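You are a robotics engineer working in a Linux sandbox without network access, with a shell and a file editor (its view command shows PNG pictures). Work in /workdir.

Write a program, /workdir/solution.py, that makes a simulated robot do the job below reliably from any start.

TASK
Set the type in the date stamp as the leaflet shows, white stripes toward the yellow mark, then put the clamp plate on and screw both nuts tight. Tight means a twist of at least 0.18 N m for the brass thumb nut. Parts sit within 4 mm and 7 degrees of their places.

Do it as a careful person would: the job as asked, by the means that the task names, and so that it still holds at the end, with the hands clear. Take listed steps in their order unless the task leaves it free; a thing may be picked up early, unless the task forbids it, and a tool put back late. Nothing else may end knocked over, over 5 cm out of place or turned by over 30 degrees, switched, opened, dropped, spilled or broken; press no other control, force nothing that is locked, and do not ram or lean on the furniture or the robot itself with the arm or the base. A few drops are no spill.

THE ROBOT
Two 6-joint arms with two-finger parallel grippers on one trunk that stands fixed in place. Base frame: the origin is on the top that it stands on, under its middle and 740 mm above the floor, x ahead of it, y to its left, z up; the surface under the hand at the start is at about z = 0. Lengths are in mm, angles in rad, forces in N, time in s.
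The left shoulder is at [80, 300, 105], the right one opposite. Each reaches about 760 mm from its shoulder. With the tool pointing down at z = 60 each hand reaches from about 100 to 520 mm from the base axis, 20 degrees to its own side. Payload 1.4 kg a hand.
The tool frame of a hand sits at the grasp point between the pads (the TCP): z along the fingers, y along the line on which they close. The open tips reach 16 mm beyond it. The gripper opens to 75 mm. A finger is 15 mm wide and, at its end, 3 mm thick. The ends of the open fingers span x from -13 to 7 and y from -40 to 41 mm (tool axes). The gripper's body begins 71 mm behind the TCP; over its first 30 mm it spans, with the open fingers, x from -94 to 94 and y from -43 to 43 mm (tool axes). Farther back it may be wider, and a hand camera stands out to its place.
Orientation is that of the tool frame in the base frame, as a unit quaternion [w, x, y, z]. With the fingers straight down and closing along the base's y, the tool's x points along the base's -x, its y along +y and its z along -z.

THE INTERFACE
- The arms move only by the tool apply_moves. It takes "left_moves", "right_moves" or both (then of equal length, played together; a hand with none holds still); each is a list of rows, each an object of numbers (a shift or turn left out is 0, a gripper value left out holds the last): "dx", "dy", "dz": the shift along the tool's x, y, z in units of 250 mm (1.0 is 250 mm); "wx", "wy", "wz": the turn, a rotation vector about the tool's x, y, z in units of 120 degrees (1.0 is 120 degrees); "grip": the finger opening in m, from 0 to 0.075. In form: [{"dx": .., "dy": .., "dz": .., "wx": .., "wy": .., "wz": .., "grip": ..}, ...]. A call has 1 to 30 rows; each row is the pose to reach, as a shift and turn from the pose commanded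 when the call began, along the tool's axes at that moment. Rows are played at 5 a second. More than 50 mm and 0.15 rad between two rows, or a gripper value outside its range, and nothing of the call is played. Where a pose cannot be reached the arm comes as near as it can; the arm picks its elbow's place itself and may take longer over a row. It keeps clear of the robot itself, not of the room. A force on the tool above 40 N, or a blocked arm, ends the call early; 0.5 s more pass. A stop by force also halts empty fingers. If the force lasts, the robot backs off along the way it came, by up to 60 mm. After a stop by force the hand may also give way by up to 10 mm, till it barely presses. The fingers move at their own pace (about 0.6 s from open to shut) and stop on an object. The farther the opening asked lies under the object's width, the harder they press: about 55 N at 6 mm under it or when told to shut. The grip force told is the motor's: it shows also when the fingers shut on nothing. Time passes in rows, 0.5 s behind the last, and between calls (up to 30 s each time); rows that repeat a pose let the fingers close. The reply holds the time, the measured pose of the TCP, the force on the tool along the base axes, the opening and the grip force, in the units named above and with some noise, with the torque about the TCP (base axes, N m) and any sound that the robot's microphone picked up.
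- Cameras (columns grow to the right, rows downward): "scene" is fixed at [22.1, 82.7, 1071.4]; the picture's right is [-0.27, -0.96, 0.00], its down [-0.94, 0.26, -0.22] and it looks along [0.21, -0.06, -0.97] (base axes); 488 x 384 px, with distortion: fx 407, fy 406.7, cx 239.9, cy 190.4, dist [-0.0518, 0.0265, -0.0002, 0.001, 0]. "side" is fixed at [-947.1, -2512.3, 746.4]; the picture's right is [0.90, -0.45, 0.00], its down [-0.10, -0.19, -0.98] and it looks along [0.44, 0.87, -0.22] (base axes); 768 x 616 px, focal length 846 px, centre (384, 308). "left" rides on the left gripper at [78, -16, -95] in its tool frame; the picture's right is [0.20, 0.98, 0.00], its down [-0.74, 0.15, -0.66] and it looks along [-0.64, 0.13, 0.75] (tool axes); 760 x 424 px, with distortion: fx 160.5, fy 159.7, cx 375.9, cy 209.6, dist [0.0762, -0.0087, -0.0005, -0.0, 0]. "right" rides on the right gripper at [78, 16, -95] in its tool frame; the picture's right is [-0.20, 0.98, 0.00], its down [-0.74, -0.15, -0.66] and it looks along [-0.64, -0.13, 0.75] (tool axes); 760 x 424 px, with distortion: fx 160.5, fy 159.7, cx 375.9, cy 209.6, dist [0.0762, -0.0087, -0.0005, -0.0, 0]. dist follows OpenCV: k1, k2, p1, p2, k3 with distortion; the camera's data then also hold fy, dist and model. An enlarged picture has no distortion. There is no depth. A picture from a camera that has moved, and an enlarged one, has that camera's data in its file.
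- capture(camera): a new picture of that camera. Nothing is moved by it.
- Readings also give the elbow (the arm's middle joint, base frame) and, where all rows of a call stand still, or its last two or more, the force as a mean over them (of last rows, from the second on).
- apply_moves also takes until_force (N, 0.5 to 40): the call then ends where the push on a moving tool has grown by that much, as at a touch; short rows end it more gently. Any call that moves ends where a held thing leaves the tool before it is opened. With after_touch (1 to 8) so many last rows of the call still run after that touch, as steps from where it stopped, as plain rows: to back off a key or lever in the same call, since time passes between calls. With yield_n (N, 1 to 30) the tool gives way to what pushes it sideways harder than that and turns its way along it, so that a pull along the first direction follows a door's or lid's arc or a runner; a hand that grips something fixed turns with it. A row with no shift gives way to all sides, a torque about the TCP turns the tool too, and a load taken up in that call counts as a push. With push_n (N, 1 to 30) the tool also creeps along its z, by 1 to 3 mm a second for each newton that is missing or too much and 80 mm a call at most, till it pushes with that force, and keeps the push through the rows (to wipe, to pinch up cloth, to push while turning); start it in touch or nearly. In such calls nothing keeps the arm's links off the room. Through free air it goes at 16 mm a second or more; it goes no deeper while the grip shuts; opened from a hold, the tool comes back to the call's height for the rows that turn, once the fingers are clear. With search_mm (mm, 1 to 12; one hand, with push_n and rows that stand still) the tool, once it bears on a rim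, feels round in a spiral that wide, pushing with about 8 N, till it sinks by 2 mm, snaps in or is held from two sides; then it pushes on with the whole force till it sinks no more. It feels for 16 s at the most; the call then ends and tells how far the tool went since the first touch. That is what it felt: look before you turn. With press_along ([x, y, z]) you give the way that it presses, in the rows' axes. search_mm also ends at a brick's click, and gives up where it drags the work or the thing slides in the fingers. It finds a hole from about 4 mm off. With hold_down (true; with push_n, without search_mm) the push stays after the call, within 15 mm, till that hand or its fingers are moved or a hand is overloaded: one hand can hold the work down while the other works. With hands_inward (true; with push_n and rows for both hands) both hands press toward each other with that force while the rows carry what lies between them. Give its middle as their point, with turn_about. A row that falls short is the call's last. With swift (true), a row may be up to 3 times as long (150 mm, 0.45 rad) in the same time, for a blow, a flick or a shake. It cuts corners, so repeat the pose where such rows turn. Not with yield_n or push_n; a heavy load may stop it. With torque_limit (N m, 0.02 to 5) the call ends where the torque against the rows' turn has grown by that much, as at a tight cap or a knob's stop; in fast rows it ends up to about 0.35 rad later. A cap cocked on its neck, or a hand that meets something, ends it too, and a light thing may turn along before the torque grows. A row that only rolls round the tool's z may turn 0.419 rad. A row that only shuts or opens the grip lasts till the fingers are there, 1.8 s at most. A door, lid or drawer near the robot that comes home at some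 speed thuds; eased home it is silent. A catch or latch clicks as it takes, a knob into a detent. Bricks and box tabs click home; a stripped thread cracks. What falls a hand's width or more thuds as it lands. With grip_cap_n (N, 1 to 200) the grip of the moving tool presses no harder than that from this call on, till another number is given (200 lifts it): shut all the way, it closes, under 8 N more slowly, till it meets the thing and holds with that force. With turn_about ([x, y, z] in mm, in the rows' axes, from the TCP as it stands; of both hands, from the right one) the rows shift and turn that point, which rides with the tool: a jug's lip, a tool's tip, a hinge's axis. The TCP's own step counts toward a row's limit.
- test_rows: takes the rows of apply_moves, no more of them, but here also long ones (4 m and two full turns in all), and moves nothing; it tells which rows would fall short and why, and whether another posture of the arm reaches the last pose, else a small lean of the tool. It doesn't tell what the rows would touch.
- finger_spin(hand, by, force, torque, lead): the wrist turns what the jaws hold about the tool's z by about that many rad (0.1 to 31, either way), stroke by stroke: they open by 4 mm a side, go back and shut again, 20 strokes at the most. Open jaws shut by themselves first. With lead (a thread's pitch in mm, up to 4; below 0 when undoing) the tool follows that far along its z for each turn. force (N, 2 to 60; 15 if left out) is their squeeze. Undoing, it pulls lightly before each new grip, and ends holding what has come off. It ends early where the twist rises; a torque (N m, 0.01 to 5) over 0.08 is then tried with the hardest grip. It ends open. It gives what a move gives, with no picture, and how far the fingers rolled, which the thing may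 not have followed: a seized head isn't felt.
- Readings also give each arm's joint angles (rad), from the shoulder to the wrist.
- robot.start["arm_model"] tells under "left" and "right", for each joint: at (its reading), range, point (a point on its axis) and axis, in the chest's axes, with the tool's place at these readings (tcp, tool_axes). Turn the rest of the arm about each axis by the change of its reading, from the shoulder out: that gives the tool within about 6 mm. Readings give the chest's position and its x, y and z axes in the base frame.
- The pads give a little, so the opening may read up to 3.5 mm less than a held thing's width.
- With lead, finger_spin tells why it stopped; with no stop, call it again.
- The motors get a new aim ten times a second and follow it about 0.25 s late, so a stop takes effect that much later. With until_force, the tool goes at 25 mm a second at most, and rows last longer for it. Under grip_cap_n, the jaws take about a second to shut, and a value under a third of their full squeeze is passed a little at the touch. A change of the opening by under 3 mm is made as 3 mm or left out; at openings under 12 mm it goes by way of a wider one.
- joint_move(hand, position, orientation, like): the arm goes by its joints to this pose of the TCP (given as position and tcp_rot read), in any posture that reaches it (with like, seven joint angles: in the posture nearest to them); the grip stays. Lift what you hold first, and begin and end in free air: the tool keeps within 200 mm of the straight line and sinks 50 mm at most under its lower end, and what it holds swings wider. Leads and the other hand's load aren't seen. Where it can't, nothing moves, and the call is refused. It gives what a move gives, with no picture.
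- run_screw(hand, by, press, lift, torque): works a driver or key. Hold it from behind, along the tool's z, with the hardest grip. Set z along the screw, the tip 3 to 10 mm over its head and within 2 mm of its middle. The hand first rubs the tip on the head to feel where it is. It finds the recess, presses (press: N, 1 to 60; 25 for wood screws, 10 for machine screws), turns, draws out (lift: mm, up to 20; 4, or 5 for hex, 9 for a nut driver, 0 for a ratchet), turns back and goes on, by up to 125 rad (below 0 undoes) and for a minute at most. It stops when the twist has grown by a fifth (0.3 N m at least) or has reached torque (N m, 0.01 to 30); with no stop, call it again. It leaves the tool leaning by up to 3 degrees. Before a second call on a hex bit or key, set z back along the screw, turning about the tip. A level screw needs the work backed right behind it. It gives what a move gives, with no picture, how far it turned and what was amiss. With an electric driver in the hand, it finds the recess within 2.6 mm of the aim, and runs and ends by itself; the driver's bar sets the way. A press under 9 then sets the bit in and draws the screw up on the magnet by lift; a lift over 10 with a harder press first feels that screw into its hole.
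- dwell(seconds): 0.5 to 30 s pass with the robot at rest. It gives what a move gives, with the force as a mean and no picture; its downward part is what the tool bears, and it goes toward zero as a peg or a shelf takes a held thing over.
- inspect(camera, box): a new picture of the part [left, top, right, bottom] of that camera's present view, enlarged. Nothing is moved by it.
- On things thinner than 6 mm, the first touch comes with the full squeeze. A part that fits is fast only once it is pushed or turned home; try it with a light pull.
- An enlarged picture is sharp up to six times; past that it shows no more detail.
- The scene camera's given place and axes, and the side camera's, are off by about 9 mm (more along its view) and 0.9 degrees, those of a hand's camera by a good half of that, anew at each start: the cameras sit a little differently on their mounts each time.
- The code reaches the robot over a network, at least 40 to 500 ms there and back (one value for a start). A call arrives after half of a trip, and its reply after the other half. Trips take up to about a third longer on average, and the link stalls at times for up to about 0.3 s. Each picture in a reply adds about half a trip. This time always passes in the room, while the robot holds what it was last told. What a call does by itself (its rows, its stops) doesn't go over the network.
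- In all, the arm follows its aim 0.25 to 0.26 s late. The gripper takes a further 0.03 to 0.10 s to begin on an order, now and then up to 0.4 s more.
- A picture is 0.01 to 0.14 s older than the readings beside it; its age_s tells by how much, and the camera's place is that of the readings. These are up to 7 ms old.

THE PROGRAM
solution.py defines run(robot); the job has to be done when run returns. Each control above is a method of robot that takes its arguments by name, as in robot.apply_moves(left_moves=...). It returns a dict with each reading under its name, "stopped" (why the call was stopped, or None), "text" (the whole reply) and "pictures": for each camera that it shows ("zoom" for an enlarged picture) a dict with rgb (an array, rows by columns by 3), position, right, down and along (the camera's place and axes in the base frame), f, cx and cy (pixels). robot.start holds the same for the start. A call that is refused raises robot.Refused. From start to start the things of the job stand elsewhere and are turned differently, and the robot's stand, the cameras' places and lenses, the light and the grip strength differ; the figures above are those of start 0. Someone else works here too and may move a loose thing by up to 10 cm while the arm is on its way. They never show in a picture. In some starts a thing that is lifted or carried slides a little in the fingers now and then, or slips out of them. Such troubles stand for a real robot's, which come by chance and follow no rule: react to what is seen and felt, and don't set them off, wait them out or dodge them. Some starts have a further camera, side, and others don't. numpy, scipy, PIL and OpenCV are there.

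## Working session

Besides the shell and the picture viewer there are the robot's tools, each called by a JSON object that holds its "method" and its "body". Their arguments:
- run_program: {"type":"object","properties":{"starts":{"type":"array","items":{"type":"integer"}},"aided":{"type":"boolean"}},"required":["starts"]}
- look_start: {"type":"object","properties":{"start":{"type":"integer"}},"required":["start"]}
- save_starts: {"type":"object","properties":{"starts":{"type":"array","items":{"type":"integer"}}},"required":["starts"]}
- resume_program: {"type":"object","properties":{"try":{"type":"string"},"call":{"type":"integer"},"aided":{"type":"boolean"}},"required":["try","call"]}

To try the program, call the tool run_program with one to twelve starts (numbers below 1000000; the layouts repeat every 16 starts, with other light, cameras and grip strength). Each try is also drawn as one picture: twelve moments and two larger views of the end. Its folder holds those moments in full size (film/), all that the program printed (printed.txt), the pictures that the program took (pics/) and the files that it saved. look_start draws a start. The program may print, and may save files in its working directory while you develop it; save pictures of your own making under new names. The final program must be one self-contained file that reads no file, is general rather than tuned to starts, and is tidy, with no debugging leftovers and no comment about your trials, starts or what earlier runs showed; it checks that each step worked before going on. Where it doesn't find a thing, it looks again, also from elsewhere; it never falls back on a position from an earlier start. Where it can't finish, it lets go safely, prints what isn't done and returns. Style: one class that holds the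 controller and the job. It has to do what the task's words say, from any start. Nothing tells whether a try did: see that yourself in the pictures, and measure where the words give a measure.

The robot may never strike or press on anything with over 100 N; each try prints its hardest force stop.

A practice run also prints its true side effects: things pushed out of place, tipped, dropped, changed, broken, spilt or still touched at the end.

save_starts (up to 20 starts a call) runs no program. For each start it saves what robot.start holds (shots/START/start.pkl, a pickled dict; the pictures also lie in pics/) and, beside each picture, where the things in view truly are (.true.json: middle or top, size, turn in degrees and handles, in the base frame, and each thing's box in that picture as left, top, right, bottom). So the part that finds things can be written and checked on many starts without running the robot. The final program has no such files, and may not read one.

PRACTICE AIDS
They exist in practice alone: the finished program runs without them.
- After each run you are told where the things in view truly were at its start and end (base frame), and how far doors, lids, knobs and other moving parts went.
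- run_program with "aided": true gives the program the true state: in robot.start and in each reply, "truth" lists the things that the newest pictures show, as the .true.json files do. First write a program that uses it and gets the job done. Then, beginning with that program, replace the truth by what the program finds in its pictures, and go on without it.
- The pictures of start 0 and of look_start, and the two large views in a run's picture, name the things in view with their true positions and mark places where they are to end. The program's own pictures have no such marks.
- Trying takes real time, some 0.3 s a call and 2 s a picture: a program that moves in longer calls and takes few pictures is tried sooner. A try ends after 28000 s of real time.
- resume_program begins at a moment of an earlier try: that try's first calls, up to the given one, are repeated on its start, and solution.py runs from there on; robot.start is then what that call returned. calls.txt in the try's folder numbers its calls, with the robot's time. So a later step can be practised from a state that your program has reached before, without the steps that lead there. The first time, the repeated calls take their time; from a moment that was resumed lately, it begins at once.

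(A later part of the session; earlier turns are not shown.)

```bash
cd /workdir && cat src/b_see.py
```

```text
class DateStampJob:
    """The controller (estimating, seeing, moving, planning) and the job that is done with it."""

    def __init__(self, robot):
        self.robot = robot
        self.random = np.random.default_rng(0)
        self.covariance = np.zeros((0, 0))
        self.nodes = []
        self.lenses = robot.start["pictures"]
        place = self.given_pose(self.lenses["scene"])
        self.cameras = {"scene": self.add_node("scene camera", None, place, 12, 0.013)}
        self.arms = [self.add_arm("left", 1), self.add_arm("right", -1)]
        self.holder = self.add_part("holder", holder_shape(), [])
        self.blocks = []
        for colour, y in ROWS.items():
            ends = dict(zip(BLOCK_LENGTHS, np.cumsum(list(BLOCK_LENGTHS.values()))))
            for name in SETTING_ORDER:
                length = BLOCK_LENGTHS[name]
                place = pose((ends[name] - length / 2 - max(ends.values()) / 2, y, SLOT_FLOOR))
                self.blocks.append(self.add_part(f"{colour} {name} block",
                                                 block_shape(colour, length), [place]))
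        self.plate = self.add_part("clamp plate", plate_shape(), [pose(HOLDER_TOP * Z)])
        studs = [pose((x, 0, HOLDER_TOP + PLATE_THICKNESS)) for x in (-STUD_X, STUD_X)]
        self.nuts = [self.add_part(f"nut {k}", nut_shape(), studs) for k in (1, 2)]
        self.parts = [self.holder, *self.blocks, self.plate, *self.nuts]
        # Fixed obstacles: bounding planes and the distance to keep from them.
        self.fixtures = {name: (solid(points), 8) for name, points in MAST.items()}
        for arm in self.arms:
            plate = carry(arm.base, box((-37, 37), (-101, 101), (-105, -93)))
            self.fixtures[arm.name + " plate"] = (solid(plate), 3)
        self.leaflet = None
        self.table = None
        self.tight = []

    # ------------------------------------------------------------------------- estimating

    def add_state(self, deviations):
        known = len(self.covariance)
        self.covariance = np.pad(self.covariance, (0, len(deviations)))
        self.covariance[known:, known:] = np.diag(np.square(deviations))
        return slice(known, known + len(deviations))

    def add_node(self, name, parent, local, shift_error, turn_error):
        """A frame whose pose on its parent (a part, an arm, or None for the base) is estimated."""
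        state = self.add_state(np.repeat([shift_error, turn_error], 3))
        node = Record(name=name, parent=parent, local=local, state=state)
        self.nodes.append(node)
        return node

    def add_part(self, name, shape, places):
        part = self.add_node(name, None, SAME, 1, 1)
        vars(part).update(shape=shape, places=places, known=False, upset=False, facing=0, failures=[])
        return part

    def add_arm(self, name, side):
        ranges = np.delete(self.robot.start["arm_model"][name]["range"], 2, 0)
        lowest, highest = np.sort((ranges.T - JOINT_ZERO) * JOINT_SIGNS[name], 0)
        lowest[2] = -1.08    # the elbow stays bent
        arm = Record(name=name, side=side, base=pose((60, 300 * side, 105)), lowest=lowest,
                     highest=highest, offset=np.zeros(6), drift=np.zeros(6),
                     offsets=self.add_state([0.03] * 6), drifts=self.add_state([0.004] * 6),
                     lag=JOINT_LAG.copy(), rising=np.ones(6, int), held=None, astray=True)
        self.read(arm, self.robot.start)
        arm.command = arm.reading
        arm.pictured = (arm.reading, arm.rising)
        arm.mount = pose((77.8, -16.1 * side, -95.1))
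        along = unit(np.array([-0.643, 0.1335 * side, 0.7543]))
        right = unit(np.cross(along, Z))
        arm.mount[:3, :3] = np.c_[right, np.cross(along, right), along]
        self.cameras[name] = self.add_node(name + " camera", arm, arm.mount, 4.5, 0.007)
        return arm

    def read(self, arm, reply):
        tool = pose(reply[arm.name + "_position"])
        tool[:3, :3] = Rotation.from_quat(np.roll(reply[arm.name + "_tcp_rot"], -1)).as_matrix()
        arm.reading = arm_joints(arm.base, tool)
        arm.gap, arm.angles = reply[arm.name + "_finger_gap"], reply[arm.name + "_joint angles"]
        arm.twist = reply[arm.name + "_moment"][2]

    @staticmethod
    def posture(arm):
        """The true joint angles as far as they are known."""
        return arm.reading + arm.offset + arm.drift

    def where(self, node):
        """The pose of a part, a camera or an arm's tool in the base frame."""
        if node is None:
            return SAME
        if hasattr(node, "reading"):
            return arm_frames(node.base, self.posture(node))[-1]
        return self.where(node.parent) @ node.local

    def sensitivity(self, node):
        """How that pose changes with the filter's state."""
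        result = np.zeros((6, len(self.covariance)))
        if hasattr(node, "reading"):
            *frames, tool = arm_frames(node.base, self.posture(node))
            result[:, node.offsets] = result[:, node.drifts] = np.transpose(
                [adjoint(inv(frame) @ tool)[:, 3:] @ axis for frame, (_, axis) in zip(frames, LINKS)])
        elif node is not None:
            result = adjoint(node.local) @ self.sensitivity(node.parent)
            if node.state is not None:
                result[:, node.state] += np.eye(6)
        return result

    def expectation(self, part, camera):
        """A part's pose as seen from a camera, with its sensitivity and its covariance."""
        seen = inv(self.where(camera)) @ self.where(part)
        slope = self.sensitivity(part) - adjoint(seen) @ self.sensitivity(camera)
        return seen, slope, slope @ self.covariance @ slope.T

    def loosen(self, part, deviations, forget=False):
        """Add doubt to a part's pose: shifts and turns along and about its parent's axes."""
        if forget:
            self.covariance[part.state] = 0
            self.covariance[:, part.state] = 0
        axes = np.kron(np.eye(2), part.local[:3, :3])
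        self.covariance[part.state, part.state] += axes.T @ np.diag(np.square(deviations)) @ axes

    def attach(self, part, parent, place, deviations):
        """Note that a part now rides on `parent`, at about this pose in the base frame."""
        part.parent, part.local, part.known = parent, inv(self.where(parent)) @ place, True
        self.loosen(part, deviations, forget=True)

    def relabel(self, part, twin):
        """Describe a part by a frame in which it looks the same."""
        part.local = part.local @ twin
        self.covariance[part.state] = adjoint(twin) @ self.covariance[part.state]
        self.covariance[:, part.state] = self.covariance[:, part.state] @ adjoint(twin).T

    def absorb(self, part, camera, fit):
        """The iterated Kalman update with a fitted outline."""
        total = np.zeros(len(self.covariance))
        for _ in range(3):
            seen, slope, spread = self.expectation(part, camera)
            gain = self.covariance @ slope.T @ inv(np.eye(6) + fit.information @ spread)
            step = gain @ (fit.information @ (between(seen, fit.seen) + slope @ total) + fit.pull) - total
            total += step
            for node in self.nodes:
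                node.local = moved(node.local, step[node.state])
            for arm in self.arms:
                arm.offset, arm.drift = arm.offset + step[arm.offsets], arm.drift + step[arm.drifts]
        self.covariance -= gain @ fit.information @ slope @ self.covariance
        self.covariance = (self.covariance + self.covariance.T) / 2

    def age(self, arm):
        """Sag and backlash change with the posture and with the way that each joint last went."""
        reading, rising = arm.pictured
        travel = norm(arm.reading - reading)
        kept = np.exp(-travel)
        arm.drift = kept * arm.drift
        self.covariance[arm.drifts] *= kept
        self.covariance[:, arm.drifts] *= kept
        self.covariance[arm.drifts, arm.drifts] += np.diag(
            0.004 ** 2 * (1 - kept ** 2 + (rising != arm.rising)) + min(travel + 0.0005, 0.0015) ** 2)
        arm.pictured = (arm.reading, arm.rising)

    # ----------------------------------------------------------------------------- seeing

    @staticmethod
    def given_pose(picture):
        result = pose(picture["position"])
        axes = np.c_[picture["right"], picture["down"], picture["along"]]
        result[:3, :3] = Rotation.from_matrix(axes).as_matrix()
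        return result

    def lens_pixels(self, name, points):
        """Where points in a camera's frame lie in its plain, distorted picture."""
        lens = self.lenses[name]
        matrix = np.array([[lens["f"], 0, lens["cx"]], [0, lens.get("fy", lens["f"]), lens["cy"]], Z])
        rays = np.c_[np.clip(points[:, :2] / np.maximum(points[:, 2:], 1), -2, 2), np.ones(len(points))]
        return cv2.projectPoints(rays, np.zeros(3), np.zeros(3), matrix,
                                 np.array(lens.get("dist", [0] * 5), float))[0][:, 0]

    def photo(self, name, points=None, border=0, corner=None):
        """An undistorted picture: of all in view, enlarged round some points, or of one corner."""
        camera = self.cameras[name]
        size = np.array(self.lenses[name]["rgb"].shape[1::-1])
        low, high = np.zeros(2), size
        if corner is not None:
            low = 0.44 * size * corner
            high = low + 0.56 * size
        if points is not None:
            points = np.vstack([points + step for step in np.r_[np.eye(3), -np.eye(3)] * border])
            pixels = np.clip(self.lens_pixels(name, carry(inv(self.where(camera)), points)), 0, size)
            half = size * np.clip((np.ptp(pixels, axis=0) / size).max(), 1 / 6, 1) / 2
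            middle = np.clip((pixels.min(0) + pixels.max(0)) / 2, half, size - half)
            low, high = middle - half, middle + half
        reply = self.robot.inspect(camera=name, box=[int(v) for v in (*low, *high)])
        picture = reply["pictures"]["zoom"]
        arm = camera.parent
        if arm is not None:
            arm.reading = arm_joints(arm.base, self.given_pose(picture) @ inv(arm.mount))
            self.age(arm)
        rgb = cv2.GaussianBlur(picture["rgb"].astype(np.float32), (0, 0), 0.7)
        return Record(name=name, camera=camera, rgb=rgb, f=picture["f"],
                      level=np.percentile(rgb.mean(2), 65), size=np.array(rgb.shape[1::-1]),
                      centre=np.array([picture["cx"], picture["cy"]]))

    @staticmethod
    def pixels(view, points):
        return points[..., :2] / np.maximum(points[..., 2:], 1) * view.f + view.centre

    @staticmethod
    def sample(image, pixels):
        grid = pixels.reshape(len(pixels), -1, 2).astype(np.float32)
        values = cv2.remap(image, grid, None, cv2.INTER_LINEAR, borderMode=cv2.BORDER_REPLICATE)
        return values.reshape(pixels.shape[:-1] + image.shape[2:])

    def ground(self, view, pixel, height):
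        """The point at that height in the base frame which a pixel shows."""
        camera = self.where(view.camera)
        ray = camera[:3, :3] @ np.r_[(pixel - view.centre) / view.f, 1]
        return camera[:3, 3] + ray * (height - camera[2, 3]) / min(ray[2], -1e-3)

    def behind_robot(self, camera, points, margin=0):
        """Which points a camera can't see for the arms, its own fingers or the mast."""
        eye = self.where(camera)[:3, 3]
        rays, lengths = unit(points - eye), norm(points - eye, axis=1)
        hidden = np.zeros(len(points), bool)
        for name in MAST:
            hidden |= entry(self.fixtures[name][0], eye, points, margin) < 1
        for arm in self.arms:
            centres, radii = self.spheres(arm, self.posture(arm), arm.gap)
            if camera.parent is arm:
                keep = (norm(centres - eye, axis=1) > radii + 55) & (radii > 20)
                centres, radii = centres[keep], radii[keep]
                to_tool = inv(self.where(arm))
                for side, sections in itertools.product((-1, 1), (FINGER[:3], FINGER[2:])):
                    planes = solid(finger_points(sections, side, arm.gap))
                    hidden |= entry(planes @ to_tool, eye, points, 1.2) < 1
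            along = rays @ (centres - eye).T
            near = ((centres - eye) ** 2).sum(1) - along ** 2 < (radii + margin) ** 2
            hidden |= (near & (along > 0) & (along < lengths[:, None])).any(1)
        return hidden

    def hidden(self, part, camera, points):
        """Which points are covered, or stand against something of the part's own colour."""
        if part.name == "fingertips":
            return np.zeros(len(points), bool)
        eye = self.where(camera)[:3, 3]
        hidden = self.behind_robot(camera, points)
        if "leaflet" in self.fixtures:
            hidden |= entry(self.fixtures["leaflet"][0], eye, points) < 1
        for other in self.parts:
            if other.known and other is not (self.holder if part.name == "stud" else part):
                to_other = inv(self.where(other))
                limit = np.inf if other.shape.colour == part.shape.colour else 1
                margin = -2 if other is self.holder and part is self.plate else 0.8
                for planes in other.shape.solids:
                    hidden |= entry(planes @ to_other, eye, points, margin) < limit
        return hidden

    def outline(self, part, view, seen):
        """The points of a part's outline that a picture should show if it has this pose."""
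        shape, eye = part.shape, inv(seen)[:, 3]
        keep = (shape.face @ eye > 0) != (shape.other_face @ eye > 0)
        point, kind = shape.point[keep], shape.kind[keep]
        across = np.cross(unit(point - eye[:3]), shape.stride[keep])
        out = unit(across) * np.sign((across * shape.outward[keep]).sum(1))[:, None]
        point = point + shape.rounding * out
        probe = point + 0.7 * out
        free = np.all([entry(planes, eye[:3], probe) == np.inf for planes in shape.solids], 0)
        in_camera = carry(seen, point)
        pixel = self.pixels(view, in_camera)
        keep = ((free | (kind != shape.colour)) & (in_camera[:, 2] > 15)
                & (pixel > 4).all(1) & (pixel < view.size - 5).all(1))
        scale = view.f / np.maximum(in_camera[:, 2], 1)
        weight = np.minimum(norm(across, axis=1) * scale / 4, 1)
        whole = weight[free | (kind != shape.colour)].sum()
        keep[keep] = ~self.hidden(part, view.camera, carry(self.where(view.camera) @ seen, probe[keep]))
        normal = (out @ seen[:3, :3].T)[keep, :2]
        scale = scale[keep] / norm(normal, axis=1)
        slope = np.c_[out, np.cross(point, out)][keep] * scale[:, None]
        if shape.colour == "brass":
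            slope[:, 5] = 0
        return Record(pixel=pixel[keep], normal=unit(normal), slope=slope, scale=scale,
                      kind=kind[keep], weight=weight[keep], share=weight[keep].sum() / whole)

    def edge_scores(self, view, outline, reach):
        """Along each outline point's normal: how clear an edge is at each pixel, and its exact place."""
< truncated lines 282-417 >
...0.5
        to_camera = inv(self.where(view.camera))
        result = []
        for part in parts:
            shape = part.shape
            for rest in shape.rests:
                places = spins(48) @ rest
                height = carry(rest, [shape.centre])[0, 2]
                places[:, :2, 3] += self.ground(view, blob.middle, height)[:2]
                pixels = self.pixels(view, carry(to_camera @ places, shape.corners))
                excess = extent - (pixels @ fan.T).max(1) - shape.rounding * blob.scale
                shift = excess @ fan * 2 / len(fan)
                excess -= shift @ fan.T
                excess -= np.clip(excess.mean(1, keepdims=True), -1.5, 1.5)
                misfit = excess.std(1) / blob.scale + abs(excess.mean(1)) / blob.scale / 2
                best = misfit.argmin()
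                places[best, :3, 3] += (self.ground(view, blob.middle + shift[best], height)
                                        - self.ground(view, blob.middle, height))
                result.append((misfit[best] + 0.8 * (rest[2, 2] < 0.9), part, places[best]))
        return sorted(result, key=lambda guess: guess[0])

    def try_guess(self, part, view, place, error):
        """Fit a part that is supposed to rest at about this place."""
        seen = inv(self.where(view.camera)) @ place
        slope = adjoint(seen) @ self.sensitivity(view.camera)
        axes = np.kron(np.eye(2), place[:3, :3])
        spread = axes.T @ np.diag(np.square([error, error, 0.5, 0.01, 0.01, error / part.shape.radius])) @ axes
        ray = np.r_[unit(inv(seen)[:3, 3]), 0, 0, 0]
        doubt = slope @ self.covariance @ slope.T
        spread[3:, 3:] += doubt[3:, 3:]
        return self.fit(part, view, seen, spread + 2 * np.outer(ray, ray) * np.trace(doubt[:3, :3]))

    def accept_guess(self, part, view, place, fit):
        """Take over a fit that was made from a guess: the part was moved if it isn't where it was."""
        seen, _, spread = self.expectation(part, view.camera)
        twin = min(spins(2), key=lambda twin: norm(between(seen, fit.seen @ twin)[3:]))
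        if part in self.nuts:
            twin = twin @ pose(turn=between(fit.seen @ twin, seen)[5] * Z)
        fit.seen, turn = fit.seen @ twin, adjoint(twin)
        fit.information, fit.pull = turn @ fit.information @ turn.T, turn @ fit.pull
        offset = between(seen, fit.seen)
        doubt = spread + inv(fit.information + np.diag(np.repeat([0.01, 30], 3)))
        if not part.known or offset @ inv(doubt) @ offset > 25:
            for other in self.loose():
                if norm(self.where(other)[:3, 3] - place[:3, 3]) < 12:
                    other.known = False
            self.attach(part, None, place @ twin, (40, 40, 0.4, 0.004, 0.004, 0.3))
            part.facing = 0
        self.absorb(part, view.camera, fit)
        self.read_mark(part, view)

    def loose(self):
        return [part for part in self.parts if part.known and part.parent is None]

    def whole(self, view, blob, colour):
        """Whether a blob is neither cut by the picture's border nor partly covered."""
        rim = blob.rim + 2.5 * blob.scale * unit(blob.rim - blob.middle + 1e-6)
        if (rim < 1).any() or (rim > view.size - 2).any():
            return False
        points = np.array([self.ground(view, pixel, 6) for pixel in rim])
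        eye = self.where(view.camera)[:3, 3]
        covered = any((entry(part.shape.solids[0] @ inv(self.where(part)), eye, points, -3) < 1).any()
                      for part in self.parts if part.known and part.shape.colour != colour)
        margin = 16 if view.name == "scene" else 3
        return not covered and not self.behind_robot(view.camera, points, margin).any()

    def identify(self, view, blob, colour):
        """Make out which part a blob of an enlarged picture is, and take its pose; gives the part."""
        parts = [p for p in self.parts if p.shape.colour == colour and (p.parent is None or not p.known)]
        if colour == "brass":
            parts = sorted(parts, key=lambda p: norm(self.where(p)[:3, 3] - blob.spot) if p.known else 45)[:1]
        trials = []
        for misfit, part, place in self.guesses(view, blob, parts)[:3] * self.whole(view, blob, colour):
            fit = self.try_guess(part, view, place, 1.5) if misfit < 2.5 else None
            if self.convincing(fit) and fit.share > 0.55 and fit.support > 0.75:
                unlikely = 0.2 * (place[2, 2] < 0.9 and not part.upset) + 0.05 * (place[2, 2] < -0.9)
                trials.append((fit.support - 0.1 * misfit - unlikely, part, place, fit))
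        if not trials:
            return None
        _, part, place, fit = max(trials, key=lambda trial: trial[0])
        self.accept_guess(part, view, place, fit)
        return part

    def scan(self, view, template, cell, yaws):
        """The places on the table at which a template of greyness and darkness matches best."""
        xs, ys = np.arange(-400, 1150, cell), np.arange(-950, 1000, cell)
        floor = np.stack(np.meshgrid(xs, ys, [0.0], indexing="ij"), -1)[:, :, 0]
        layers = {}
        for z in sorted({0, *template[:, 2]}):
            points = (floor + z * Z).reshape(-1, 3)
            in_camera = carry(inv(self.where(view.camera)), points)
            pixels = self.pixels(view, in_camera)
            shown = (in_camera[:, 2] > 20) & (pixels > 0).all(1) & (pixels < view.size - 1).all(1)
            shown[shown] = ~self.behind_robot(view.camera, points[shown], 10)
            rgb = np.log(self.sample(view.rgb, pixels.reshape(len(xs), -1, 2)) + 8)
            looks = np.stack([rgb[..., 2] - rgb[..., 0], -rgb.mean(2)], -1)
            shown = shown.reshape(looks.shape[:2])
            if z == 0:
                table = np.median(looks[shown & (norm(floor[..., :2] - (280, 50), axis=2) < 320)], axis=0)
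            grey, dark = np.moveaxis(np.clip((looks - table - (0.08, 0.45)) / (0.06, 0.25), -1, 1), -1, 0)
            layers[z] = np.stack([np.minimum(grey, -dark), dark]).astype(np.float32) * shown
        rim = int(np.ceil(norm(template[:, :2], axis=1).max() / cell))
        total = np.zeros((len(yaws), len(xs) - 2 * rim, len(ys) - 2 * rim), np.float32)
        for sums, yaw in zip(total, yaws):
            cells = rim + np.rint(carry(pose(turn=yaw * Z), template[:, :3])[:, :2] / cell).astype(int)
            for (i, j), (z, *weights) in zip(cells, template[:, 2:]):
                for layer, weight in zip(layers[z], weights):
                    if weight:
                        sums += np.float32(weight) * layer[i:i + sums.shape[0], j:j + sums.shape[1]]
        found, apart = [], int(50 / cell)
        for _ in range(4):
            k, i, j = np.unravel_index(total.argmax(), total.shape)
            found.append((total[k, i, j] / abs(template[:, 3:]).sum(),
                          pose((xs[i + rim], ys[j + rim], 0), yaws[k] * Z)))
            total[:, max(i - apart, 0):i + apart, max(j - apart, 0):j + apart] = -np.inf
        return found

    def find_leaflet(self, view):
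        """Find the leaflet, which stands with its back to a wall; tells how well it matched."""
        score, place = self.scan(view, leaflet_template(), 10, np.radians(np.arange(-210, 31, 3)))[0]
        if self.leaflet is None or score > self.leaflet.score:
            self.leaflet = Record(score=score, seen=inv(self.where(view.camera)) @ place)
        return self.leaflet.score

    def map_room(self):
        """Fence off the leaflet, the wall behind it, and all that is well to the side of the things."""
        place = self.where(self.cameras["scene"]) @ self.leaflet.seen
        self.fixtures["leaflet"] = (solid(LEAFLET) @ inv(place), 12)
        self.fixtures["wall"] = (np.array([[0, -1, 0, 100]]) @ inv(place), 12)
        points = np.vstack([carry(place, box((-190, 190), [-100], [0])), [0, 0, 0],
                            *(arm.base[:3, 3] for arm in self.arms),
                            *(carry(self.where(part), part.shape.corners) for part in self.loose())])
        self.table = solid(np.vstack([points * (1, 1, 0) + z * Z for z in (-900, 900)]))
        for name, way in (("left side", -place[:3, 0]), ("right side", place[:3, 0])):
            self.fixtures[name] = (np.r_[-way, (points @ way).max() + 150][None], 5)

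    def discover(self, name):
        """Take a closer look at all that a camera shows and that isn't accounted for."""
        if not self.holder.known and self.holder.facing:
            self.holder.known = self.follow_holder(name, 5)
        view = self.photo(name)
        for part, weights in ((self.plate, (0, 1)), (self.holder, (1, 0))):
            if not part.known:
                bare = all(other.parent is not part for other in self.parts)
                template = slab_template(part.shape.top, weights, bare)
                for score, place in self.scan(view, template, 5, np.radians(np.arange(0, 180, 4))):
                    if score > 0.42 and not part.known:
                        close = self.photo(name, carry(place, part.shape.corners), 25)
                        fit = self.try_guess(part, close, place, 4)
                        if self.convincing(fit) and fit.share > 0.45 and fit.support > 0.72:
                            self.accept_guess(part, close, place, fit)
        corners = [(0, 0), (0, 1), (1, 0), (1, 1)] if name == "scene" else []
        for corner in [None, *corners]:
            if all(part.known for part in self.blocks + self.nuts):
                break
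            view = view if corner is None else self.photo(name, corner=corner)
            for blob, colour in self.strangers(view):
                if self.whole(view, blob, colour):
                    self.notice(self.photo(name, blob.spot[None], 50))

    def strangers(self, view):
        """The blobs of a picture where no part of their colour (nor the yellow mark) is known to be."""
        for colour in ("red", "blue", "brass"):
            for blob in self.blobs(view, colour):
                eye = self.where(view.camera)[:3, 3]
                if all(entry(part.shape.bounds @ inv(self.where(part)), eye, blob.spot[None], 2)[0] == np.inf
                       for part in self.parts if part.known
                       and (part.shape.colour == colour or (part is self.holder and colour == "brass"))):
                    yield blob, colour

    def notice(self, view):
        for blob, colour in self.strangers(view):
            self.identify(view, blob, colour)

    def register(self, name):
        """Line a camera up roughly, by the shift that brings most of its blobs onto known parts."""
        view = self.photo(name)
        pairs = [(part, blob) for colour in ("red", "blue", "brass") for blob in self.blobs(view, colour)
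                 for part in self.loose() if part.shape.colour == colour and blob.scale > 0.35
                 and norm((blob.spot - self.where(part)[:3, 3])[:2]) < 75 and self.whole(view, blob, colour)]
        if not pairs:
            return
        centres = np.array([carry(self.where(part), [part.shape.centre])[0] for part, _ in pairs])
        shifts = np.array([self.ground(view, blob.middle, centre[2]) for (_, blob), centre in zip(pairs, centres)])
        shifts -= centres
        agree = norm(shifts[:, None] - shifts, axis=2) < 8 + 0.08 * norm(centres[:, None] - centres, axis=2)
        for k in np.flatnonzero(agree[np.argmax(agree.sum(1) - norm(shifts, axis=1) / 40)]):
            part, blob = pairs[k]
            seen, _, spread = self.expectation(part, view.camera)
            centre = carry(seen, [part.shape.centre])[0]
            ray = unit(np.r_[(blob.middle - view.centre) / view.f, 1])
            step = np.r_[seen[:3, :3].T @ (ray * (ray @ centre) - centre), 0, 0, 0]
            across = np.pad(np.eye(3) - np.outer(ray @ seen[:3, :3], ray @ seen[:3, :3]), (0, 3))
            if step @ inv(spread + 16 * np.eye(6)) @ step < 14:
                self.absorb(part, view.camera, Record(seen=moved(seen, step), information=across / 16, pull=0))

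    def close_up(self, name, part, border=10):
        doubt = np.trace(self.expectation(part, self.cameras[name])[2][:3, :3]) ** 0.5
        return self.photo(name, carry(self.where(part), part.shape.corners), border + 2 * doubt)

    def look(self, name, part):
        """Picture a part and refine its pose; tells whether it was made out."""
        view = self.close_up(name, part)
        colour = part.shape.colour
        if part.parent is None and colour in ("red", "blue", "brass"):
            for blob in sorted(self.blobs(view, colour),
                               key=lambda blob: norm(blob.spot - self.where(part)[:3, 3]))[:2]:
                if self.identify(view, blob, colour) is part:
                    return True
        return part.known and self.track(part, view)

    def follow_holder(self, name, shift):
        """Refine the holder's pose, as it may have slid; once the plate is on, that is what shows of it."""
        self.loosen(self.holder, shift * np.array([1, 1, 0, 0, 0, 0.007]))
        shown = self.plate if self.plate.parent is self.holder else self.holder
        return self.track(shown, self.close_up(name, shown))

    def fills(self, block, view):
        """Whether a block's colour shows where it should stand; None if that place is hidden."""
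        half = block.shape.corners[:, 0].max() - 2
        points = carry(self.where(block), box(np.linspace(-half, half, 9), (-5, 0, 5), (16, 22, 28)))
        pixels = self.pixels(view, carry(inv(self.where(view.camera)), points))
        clear = ~self.hidden(block, view.camera, points) & ((pixels > 0) & (pixels < view.size)).all(1)
        if clear.sum() < 10:
            return None
        return tints(self.sample(view.rgb, pixels[clear]), view.level)[block.shape.colour].mean() > 0.2

    def find_fingertips(self, arm):
        """The fingertips in a hand's picture show how its camera sits."""
        tips = Record(name="fingertips", parent=arm, local=SAME, state=None, shape=fingertip_shape(arm.gap))
        return self.track(tips, self.close_up(arm.name, tips, 0))

    def spheres(self, arm, joints, gap):
        """Centres and radii of spheres that cover an arm from hand to foot, for one posture or many."""
        frames = arm_frames(arm.base, joints)
        hand = hand_spheres(arm.side, gap)
        links = [(frames[6], hand),
                 (frames[3], np.array([(WRIST, 0, 0, 36), (66, 0, 64, 41), (0, 0, 0, 40)])),
                 (frames[2], np.array([(x, 0, 60, 36) for x in (50, 95, 140, 185)] + [(15, 0, 35, 48)])),
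                 (frames[1], np.array([(0, 0, 255, 50)] + [(0, 0, z, 36) for z in (200, 150, 100, 50, 0)])),
                 (frames[0], np.array([(0, 0, -62, 40)]))]
        return (np.concatenate([carry(frame, balls[:, :3]) for frame, balls in links], -2),
                np.concatenate([balls[:, 3] for _, balls in links]))
```

```bash
cd /workdir && cat hooks/h22.py; cat t19.py; cat rep.py; cat dry.py; cat dryall.sh; cat src/z_debug.py
```

```text
def _HOOK(job):
    out = []
    rng = np.random.default_rng(2)
    def dist(arm, q):
        centres, radii = job.spheres(arm, q, 30)
        large = np.flatnonzero(radii[:-13] > 10)
        return job.apart(centres[..., large, :], radii[large], centres[..., -7:, :], radii[-7:])
    arm = job.arms[0]
    job.regain(arm)
    q0 = arm.command; T0 = arm_frames(arm.base, q0)[-1]
    n = 0
    while n < 120:
        q = rng.uniform((-0.8, -0.7, 0.0, 0.0, -0.7, -1.9), (1.2, 0.6, 1.4, 1.5, 0.7, 1.9))
        d = rng.normal(size=6) * (0, 1, 1, 1, 0, 0)
        path = q + np.linspace(0, 0.25, 20)[:, None] * unit(d)
        T = arm_frames(arm.base, path)[-1]
        ds = dist(arm, path)
        if not (35 < ds[0] < 45 and ds[-1] < -10 and T[:, 2, 3].min() > 15 and T[:, 2, 2].max() < -0.6 and job.leeway(arm, path).min() > 0.03):
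            continue
        full = np.vstack([np.linspace(q0, q, 11)[1:], path])
        steps = np.array([between(T0, t) for t in arm_frames(arm.base, full)[-1]]) / np.repeat([250, np.radians(120)], 3)
        rows = [dict(zip(("dx", "dy", "dz", "wx", "wy", "wz"), s), grip=0.03) for s in steps.tolist()]
        r = job.robot._r.test_rows(**{arm.name + "_moves": rows})
        out.append((arm.name, full, r['text'])); n += 1
    _pk.dump(out, open('probe.pkl', 'wb'))
from rf import *
import re
j=job('runs/027_start55/ck_348.pkl')
o=pickle.load(open('runs/028_start0/probe.pkl','rb')); hit=[];free=[]
P=[J.solid(p) for p in J.MAST.values()]
def dist(c,r): return np.min([(np.c_[c,np.ones(len(c))]@p.T).max(-1)-r for p in P],0)
for name,path,text in o:
    arm=j.arms[name=='right']; c,r=j.spheres(arm,path,75); m=re.search(r'\(row (\d+): ([^;]*);',text)
    if not m: d=dist(c[-1],r); free.append((round(d.min()),int(d.argmin()))); continue
    k=int(m.group(1))-1
    if k>0 and 'body' in m.group(2): d=dist(c[k-1],r); hit.append((round(d.min()),int(d.argmin())))
print(sorted(hit)); print(sorted(free)[:12])
d=dist(*j.spheres(j.arms[1],np.array([1.765,-.166,.564,1.326,.04,-1.55]),30)); print(d.min(),d.argmin())
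def edit(f):
    f='/workdir/src/'+f
    def rep(a,b,n=1):
        s=open(f).read(); assert s.count(a)>=1,('missing',a); assert n==0 or s.count(a)==n,('count',s.count(a),a); open(f,'w').write(s.replace(a,b))
    def span(a,b,new):
        s=open(f).read(); i=s.index(a); k=s.index(b,i) if b else len(s); open(f,'w').write(s[:i]+new+s[k:])
    rep.span=span
    return rep
A,B,C,D,Zz=map(edit,('a_math.py','b_see.py','c_move.py','d_job.py','z_debug.py'))
from off import *
from scipy.spatial.transform import Rotation
J=load('abcd')
class Kin:
    class Refused(Exception): pass
    def __init__(s,start): s.start=start; s.r={k:v for k,v in start.items() if k!='pictures'}; s.r['text']=''; s.r['stopped']=None; s.t=0; s.cmd={}
    def put(s,h,M):
        s.cmd[h]=M; s.r[h+'_position']=M[:3,3]; s.r[h+'_tcp_rot']=np.roll(Rotation.from_matrix(M[:3,:3]).as_quat(),1)
    def joint_move(s,hand,position,orientation,like):
        M=J.pose(position); M[:3,:3]=Rotation.from_quat(np.roll(orientation,-1)).as_matrix(); s.put(hand,M); s.t+=1; return s.r
    def apply_moves(s,left_moves=None,right_moves=None,**k):
        h='left' if left_moves else 'right'; rows=left_moves or right_moves; M0=s.cmd[h]; last=M0
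        for r in rows:
            M=J.moved(M0,np.array([r[a] for a in('dx','dy','dz','wx','wy','wz')])*np.repeat([250,np.radians(120)],3)); d=J.between(last,M); last=M
            assert np.linalg.norm(d[:3])<50 and np.linalg.norm(d[3:])<.15,d
            if 'grip' in r: s.r[h+'_finger_gap']=r['grip']*1000 or s.width
        s.put(h,M); s.t+=.7+.2*len(rows); return s.r
def make(i):
    s=pickle.load(open(f'shots/{i}/start.pkl','rb')); R=Kin(s); j=J.DateStampJob(R); tr=truth(i); nuts=iter(j.nuts)
    for a in j.arms: a.lag*=0
    for t in tr:
        M=J.pose(t['centre'][:2]+[0],np.radians(t['yaw'])*J.Z); n=t['name']
        if 'leaflet' in n: j.leaflet=J.Record(score=1,seen=np.linalg.inv(j.where(j.cameras['scene']))@M); continue
        p=next(nuts) if 'nut' in n else j.holder if 'holder' in n else [p for p in j.parts if p.name==n][0]
        j.attach(p,None,M,[1]*6); p.facing=2
    for p in j.parts:
        if not p.known: print('  (not in truth)',p.name); j.attach(p,None,J.pose((300,100,0)),[1]*6); p.facing=2
    j.map_room(); j.look=j.follow_holder=j.fills=lambda *a:True; j.settle=lambda *a:None; j.check_hold=lambda a:None; j.close_up=lambda *a:None
    tn=j.turn_nut; gl=j.glide
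    def turn(arm,nut,tools,press): tn(arm,nut,tools,press); j.moves.append('%s%d/%d'%(arm.name[0],len(tools),np.degrees(np.arccos(-tools[0][2,2].clip(-1,1))))); nut.local[2,3]=38 if nut.parent is j.holder else nut.local[2,3]; j.pull=nut.parent is not j.holder; R.width=26; return True
    ri=j.rise
    def rise(arm,h):
        if h>6: ri(arm,h)
    j.turn_nut=turn; j.rise=rise
    dr=j.drag
    def drag(p):
        tips=[]; g=j.glide
        def gl2(a,t,*x,**k): tips.append((a,t)); g(a,t,*x,**k)
        j.glide=gl2
        try: dr(p)
        finally: j.glide=g
        d=(tips[-1][1]-tips[0][1])[:3,3]*(1,1,0); p.local=J.pose(d)@p.local; p.known=True; j.moves.append('DRAG:%s%d %s'%(tips[0][0].name[0],np.degrees(np.arccos(-tips[0][1][2,2])),d.round()))
    j.drag=drag
    pick=j.pick; j.moves=[]
    def pk(part,g): R.width=g.width; j.moves.append(part.name.replace(' block','')[0:7].replace(' ','')+':'+g.arm.name[0]+'%d'%np.degrees(np.arccos(-(j.where(part)@g.tool)[2,2].clip(-1,1)))); pick(part,g)
    j.pick=pk; return j,R
def why(j,a,tool,gap,spare=()):
    q=J.arm_joints(a.base,tool); lw=j.leeway(a,q)
    if lw<-0.5: return 'unreachable'
    c,r=j.spheres(a,q,gap); c,r=c[:-2],r[:-2]; out=[]
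    obs=dict(j.fixtures)
    for p in j.parts:
        if p not in spare:
            for k,s in enumerate(p.shape.solids): obs[p.name+str(k)]=(s@np.linalg.inv(j.where(p)),2)
    obs['floor']=(np.array([[0,0,1,0.]]),0)
    for n,(pl,m) in obs.items():
        d=(np.c_[c,np.ones(len(c))]@pl.T).max(1)-m-r
        if d.min()<3: out.append('%s %.1f (sphere %d)'%(n,d.min(),d.argmin()))
    return 'leeway %.2f'%lw,out
if __name__=='__main__':
  for i in map(int,sys.argv[1:]) if sys.argv[1:] else range(16):
    t0=time.time(); j,R=make(i)
    try:
        for a in j.arms: j.park(a)
        for a in j.arms*2: st=j.viewpoint([a],j.loose(),np.ones(len(j.loose()))); j.travel(a,st.posture,75); j.park(a)
        j.survey=lambda:None; j.run()
    except RuntimeError as e: print('FAIL',e)
    print(i,'sim %.0f cpu %.0f'%(R.t,time.time()-t0),len(j.moves),' '.join(j.moves),flush=True)
(python3 dry.py 0 1 2 3 4 5 6 7 > d1.txt 2>&1 &  python3 dry.py 8 9 10 11 12 13 14 15 > d2.txt 2>&1; wait); cat d1.txt d2.txt | uniq -c | cut -c5-330


# ======================= DEBUG TAIL (not part of the final program) =======================
import pickle as _pk, time as _time, os as _os, traceback as _tb
np.set_printoptions(precision=2, suppress=True, linewidth=200)
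_TR = []


class _Rec:
    def __init__(s, robot):
        s._r, s.start, s.Refused, s.log, s.t = robot, robot.start, robot.Refused, [], 0

    def __getattr__(s, name):
        def f(**kw):
            try:
                r = getattr(s._r, name)(**kw)
            except s._r.Refused as e:
                s.log.append((name, kw, {'refused': str(e)})); _say('REFUSED', name, e); raise
            s.log.append((name, kw, {k: (v if k != 'pictures' else {n: {a: b for a, b in p.items() if a != 'rgb'} for n, p in v.items()}) for k, v in r.items()}))
            s.t = r.get('t', s.t)
            extra = [l for l in r['text'].split('\n') if not l.startswith(('left_', 'right_', 'chest', 't:', 'left joints', 'right joints')) and 'of its own' not in l]
            if extra or r['stopped']: _say('  REPLY', name, extra)
            return r
        return f


def _say(*a):
    r = _STATE.get('rec')
    line = ('%4d p%-3d %6.1f ' % (len(r.log), sum(e[0] == 'inspect' for e in r.log), r.t) if r else '') + ' '.join(str(x) for x in a)
    with open('trace.txt', 'a') as f: f.write(line + '\n')


_STATE = {}


def _p6(M):
    return np.r_[M[:3, 3], np.degrees(Rotation.from_matrix(M[:3, :3]).as_rotvec())].round(1)


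def _instrument():
    C = DateStampJob
    def wrap(name, after=None, before=None):
        orig = getattr(C, name)
        def f(self, *a, **k):
            if before: before(self, *a, **k)
            r = orig(self, *a, **k)
            if after: after(self, r, *a, **k)
            return r
        setattr(C, name, f)
    def after_fit(self, fit, part, view, expected, spread):
        n = sum(e[0] == 'inspect' for e in self.robot.log)
        if fit is None:
            _say('    fit', part.name, view.name, None); return
        d = between(expected, fit.seen)
        _say('    fit', part.name, view.name, 'sup %.2f share %.2f surp %.1f' % (fit.support, fit.share, fit.surprise), np.r_[d[:3], np.degrees(d[3:])].round(1))
        _STATE.setdefault('fits', []).append((n, part.name, fit.outline.pixel.astype(np.float32), self.convincing(fit)))
    wrap('fit', after_fit)
    wrap('identify', lambda s, r, v, b, c: _say('   identify', c, b.spot.round(), r and r.name, r and _p6(s.where(r)), r and r.facing))
    wrap('look', lambda s, r, n, p: _say('   look', n, p.name, r, _p6(p.local), 'facing', getattr(p, 'facing', 0)))
    wrap('plan', lambda s, r, p: _say(' plan', p.name, r and ({'seated': r.seated, 'place': _p6(r.place)} if hasattr(r, 'place') else (r.arm.name, _p6(r.tool), r.width))))
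    wrap('follow', lambda s, r, arm, ps, *a, **k: _say('    follow', arm.name, _p6(s.where(arm))[:3], 'err', (s.where(arm) - arm_frames(arm.base, ps[-1])[-1])[:3, 3].round(1), 'mrad', (1e3 * (s.posture(arm) - ps[-1])).round(), arm.rising, 'gap', arm.gap, 'F', s.robot.log[-1][2].get(arm.name + '_contact_force'), 'M', arm.twist))
    wrap('settle', lambda s, r, arm, t, *a, **k: _say('    settle', arm.name, between(s.where(arm), t)[:3].round(1), np.degrees(between(s.where(arm), t)[3:]).round(1), 'lag', (1e3 * (arm.reading - arm.command)).round()))
    wrap('turn_nut', lambda s, r, arm, nut, t, p: _say('   TURN', r, len(t), 'twist', arm.twist, nut.idle_twists[-3:], 'z', nut.local[2, 3].round(1)))
    wrap('register', lambda s, r, n: _say('   register', n, [np.degrees(a.offset).round(1) for a in s.arms if a.name == n], (s.cameras[n].local - s.cameras[n].parent.mount)[:3, 3].round(1)))
    wrap('fills', lambda s, r, b, v: _say('   fills', b.name, r))
    wrap('follow_holder', lambda s, r, n, sh: _say('   holder', n, r, _p6(s.holder.local)))
    wrap('grip', lambda s, r, arm, g: _say('    grip', arm.name, g, arm.gap))
    wrap('miss', lambda s, r, p, seat: norm(r[3:]) < 0.2 and _say('   miss', p.name, np.r_[r[:3], np.degrees(r[3:])].round(2)))
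    wrap('check_hold', lambda s, r, arm: _say('   hold', _p6(inv(arm.held.local))))
    wrap('find_leaflet', lambda s, r, v: _say(' leaflet', r, _p6(s.where(s.cameras['scene']) @ s.leaflet.seen)))
    for name in [n for n in ('search', 'visit', 'pick', 'set_down', 'insert_block', 'recover', 'park', 'discover', 'fit_plate', 'start_nut', 'tighten', 'drag', 'set_type', 'lay_aside', 'roam') if hasattr(C, n)]:
        wrap(name, before=lambda s, *a, _n=name, **k: _say(' >', _n, *[getattr(x, 'name', x) for x in a if isinstance(x, (str, float, int)) or hasattr(x, 'name')]))
    def checkpoint(self, part):
        n = len(self.robot.log) + _STATE.get('base', 0)
        _say('INSTALL', part.name, 'call', n, 'offsets', [np.degrees(a.offset).round(1) for a in self.arms])
        _pk.dump({k: v for k, v in vars(self).items() if k != 'robot'}, open('ck_%d.pkl' % n, 'wb'))
    wrap('install', before=checkpoint)


def _ck(job):
    _pk.dump({k: v for k, v in vars(job).items() if k != 'robot'}, open('ck_%d.pkl' % (len(job.robot.log) + _STATE.get('base', 0)), 'wb'))


def run(robot):
    global print
    import builtins
    def print(*a):
        _say('PRINT', *a); builtins.print(*a)
    rec = _STATE['rec'] = _Rec(robot)
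    _instrument()
    t0 = _time.time()
    try:
        if _RESUME:
            job = DateStampJob.__new__(DateStampJob); vars(job).update(_pk.load(open(_RESUME, 'rb'))); job.robot = rec
            _STATE['base'] = int(_RESUME.split('_')[-1].split('.')[0])
            for p in job.parts:
                p.shape = (block_shape(p.shape.colour, BLOCK_LENGTHS[p.name.split()[1]]) if 'block' in p.name else nut_shape() if 'nut' in p.name else plate_shape(p.parent is job.holder) if 'plate' in p.name else holder_shape())
            fresh = _Rec(robot); fresh.start = _pk.load(open('/workdir/shots/0/start.pkl', 'rb'))
            for p, q in zip(job.parts, DateStampJob(fresh).parts): p.places = q.places
            DateStampJob.survey = lambda s: None
            for a in job.arms: a.lag = JOINT_LAG.copy()
        else:
            job = DateStampJob(rec)
        _HOOK(job)
    except Exception:
        _say(_tb.format_exc()); print(_tb.format_exc()[-600:])
    finally:
        _say('END', [(p.name, p.known, getattr(p.parent, 'name', None), _p6(job.where(p))) for p in job.parts])
        _pk.dump((rec.log, _STATE.get('fits')), open('log.pkl', 'wb'))
        builtins.print('sim %.0f s, wall %.0f s, %d calls' % (rec.t, _time.time() - t0, len(rec.log)))
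```

```bash
cd /workdir && sed -n 280,420p src/b_see.py
```

```text
    def edge_scores(self, view, outline, reach):
        """Along each outline point's normal: how clear an edge is at each pixel, and its exact place."""
        steps = np.arange(-reach - 3, reach + 4)
        normal = outline.normal[:, None, None]
        grid = (outline.pixel[:, None, None] + normal * steps[:, None, None]
                + normal[..., ::-1] * [1, -1] * np.array([[-2], [0], [2]]))
        profile = self.sample(view.rgb, grid).mean(2)
        drop = (profile[:, :-4] + profile[:, 1:-3] - profile[:, 3:-1] - profile[:, 4:]) / (2 * view.level)
        inside = tints(profile[:, :-6], view.level)
        strength = np.zeros(drop.shape[:2])
        allowed = np.ones((len(drop), 2 * reach + 1), bool)
        for kind, (mix, clear) in EDGE_KINDS.items():
            rows = outline.kind == kind
            strength[rows] = drop[rows] @ mix / clear
            if kind == "rim":
                strength[rows] = np.hypot(strength[rows], drop[rows] @ (-0.9, 0, 1.1) / 0.05)
            if kind == "crease":
                strength[rows] = abs(strength[rows])
            if kind in inside:
                allowed[rows] = inside[kind][rows]
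        before, here, after = strength[:, :-2], strength[:, 1:-1], strength[:, 2:]
        peak = allowed & (here >= before) & (here > after) & (here > 0.35)
        exact = steps[3:-3] + 0.5 * (before - after) / np.minimum(before - 2 * here + after, -1e-9)
        return np.where(peak, here / (here + 0.7), 0).astype(np.float32), np.where(peak, exact, 0)

    def rough_fit(self, part, view, seen, spread):
        """Search the likely poses for the one whose outline meets most edges."""
        outline = self.outline(part, view, seen)
        if len(outline.pixel) < 12:
            return seen
        wander = np.sqrt(((outline.slope @ spread) * outline.slope).sum(1).mean())
        reach = int(np.clip(4 * wander + 4, 8, 110))
        scores = self.edge_scores(view, outline, reach)[0]
        weight = 60 * outline.weight / outline.weight.sum()
        mean, cover, firmness = np.zeros(6), 1.5 * spread, inv(spread)
        for blur in np.geomspace(max(wander / 2.5, 1.5), 1.2, 8):
            table = np.minimum(cv2.GaussianBlur(scores, (0, 1), blur) * 2.5 * blur, 0.8)
            steps = mean + self.random.normal(size=(700, 6)) @ np.linalg.cholesky(cover).T
            columns = np.clip(np.rint(steps @ outline.slope.T).astype(int) + reach, 0, 2 * reach)
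            merit = table[np.arange(len(table)), columns] @ weight - (steps @ firmness * steps).sum(1) / 4
            best = steps[np.argsort(-merit)[:30]]
            mean, cover = best[:10].mean(0), 1.3 * np.cov(best.T) + 0.05 * cover
        return moved(seen, mean)

    def fit(self, part, view, expected, spread):
        """Fit a part's outline to a picture, near the pose expected; None if it doesn't show."""
        spread = spread + np.diag(np.repeat([0.3, 0.003], 3) ** 2)
        seen, firmness = self.rough_fit(part, view, expected, spread), inv(spread)
        for tolerance in (4, 2.5, 1.5, 1):
            outline = self.outline(part, view, seen)
            if outline.weight.sum() < 8:
                return None
            scores, places = self.edge_scores(view, outline, 12)
            width = tolerance * np.hypot(0.7, 0.2 * outline.scale)
            best = (scores / (1 + (places / width[:, None] / 1.5) ** 4)).argmax(1)
            score, miss = (table[np.arange(len(best)), best] for table in (scores, places))
            trust = (score > 0) * outline.weight / (0.3 ** 2 + (0.15 * outline.scale) ** 2)
            trust *= min(1, 20 / outline.weight.sum())
            step = np.zeros(6)
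            for _ in range(3):
                error = miss - outline.slope @ step
                weighted = outline.slope.T * trust / (1 + (error / width) ** 2) ** 2
                information = weighted @ outline.slope
                step = np.linalg.solve(information + firmness,
                                       weighted @ miss - firmness @ between(expected, seen))
            seen = moved(seen, step)
        error = miss - outline.slope @ step
        offset = between(expected, seen)
        support = np.average((score > 0) & (abs(error) < 1.5 * width),
                             weights=outline.weight * np.where(outline.kind == "crease", 0.1, 1))
        return Record(seen=seen, information=information, pull=weighted @ error, outline=outline,
                      share=outline.share, support=support + part.shape.leniency,
                      surprise=offset @ firmness @ offset)

    @staticmethod
    def convincing(fit):
        return fit is not None and fit.support > 0.62 and fit.share > 0.12 and fit.surprise < 30

    def track(self, part, view):
        """Refine a part's pose from a picture; tells whether it is where it was thought to be."""
        seen, _, spread = self.expectation(part, view.camera)
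        fit = self.fit(part, view, seen, spread)
        if not self.convincing(fit):
            return False
        self.absorb(part, view.camera, fit)
        self.read_mark(part, view)
        return True

    def read_mark(self, part, view):
        """See on which long side the stripe or yellow mark is, and count that side as -y."""
        mark, place = part.shape.mark, self.where(part)
        if mark is None:
            return
        seen = inv(self.where(view.camera)) @ place
        eye = inv(seen)[:3, 3]
        side = np.sign(eye[1])
        heights = [mark.plain, *(mark.z + mark.height * np.linspace(-0.75, 0.75, 7))]
        points = np.array([box(np.linspace(-mark.half, mark.half, 15), [side * mark.y], [z]) for z in heights])
        pixels = self.pixels(view, carry(seen, points))
        clear = ~self.hidden(part, view.camera, carry(place, points).reshape(-1, 3)).reshape(points.shape[:2])
        clear = (clear & (pixels > 2).all(2) & (pixels < view.size - 3).all(2)).all(0)
        if abs(eye[1]) < mark.y or clear.sum() < 7:
            return
        lengthwise = unit(pixels[-1, -1] - pixels[-1, 0])
        thickness = abs((pixels[-2, 7] - pixels[2, 7]) @ (lengthwise[::-1] * [1, -1]))
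        lines = np.median(np.log(self.sample(view.rgb, pixels[:, clear]) + 8) @ mark.mix, axis=1)
        contrast = lines[1:].max() - lines[0]
        if contrast > 0.5 and thickness > 3:
            part.facing -= 2 * side
        elif contrast < 0.2 and thickness > 6 and abs(unit(eye)[1]) > 0.3:
            part.facing += side
        if part.facing < 0 and part.parent not in self.arms:
            part.facing *= -1
            self.relabel(part, pose(turn=np.pi * Z))

    def blobs(self, view, colour):
        """Patches of a colour that are about as large as a block or a nut and lie near the table."""
        mask = tints(view.rgb, view.level)[colour].astype(np.uint8)
        eye = self.where(view.camera)[:3, 3]
        join = 2 * int(1.5 * view.f / norm(eye - self.ground(view, view.size / 2, 12)) + 1) + 1
        mask = cv2.morphologyEx(mask, cv2.MORPH_CLOSE, np.ones((join, join), np.uint8))
        found = []
        for contour in cv2.findContours(mask, cv2.RETR_EXTERNAL, cv2.CHAIN_APPROX_SIMPLE)[0]:
            rim = cv2.convexHull(contour)[:, 0].astype(float)
            middle = (rim.min(0) + rim.max(0)) / 2
            spot = self.ground(view, middle, 12)
            scale = view.f / carry(inv(self.where(view.camera)), [spot])[0, 2]
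            area = (cv2.contourArea(contour) + cv2.arcLength(contour, True) / 2) / scale ** 2
            in_reach = min(norm((spot - arm.base[:3, 3])[:2]) for arm in self.arms) < 830 and spot[0] > -130
            printed = entry(self.fixtures["leaflet"][0], eye, spot[None], -8)[0] < 1
            if 70 < area < 6000 and in_reach and not printed:
                found.append(Record(rim=rim, middle=middle, spot=spot, scale=scale))
        return found

    def guesses(self, view, blob, parts):
        """Which of these parts, resting how, would look like the blob: (misfit, part, pose), best first."""
        fan = ring(1, 0)[:, :2]
        extent = (blob.rim @ fan.T).max(0) + 0.5
        to_camera = inv(self.where(view.camera))
        result = []
        for part in parts:
```

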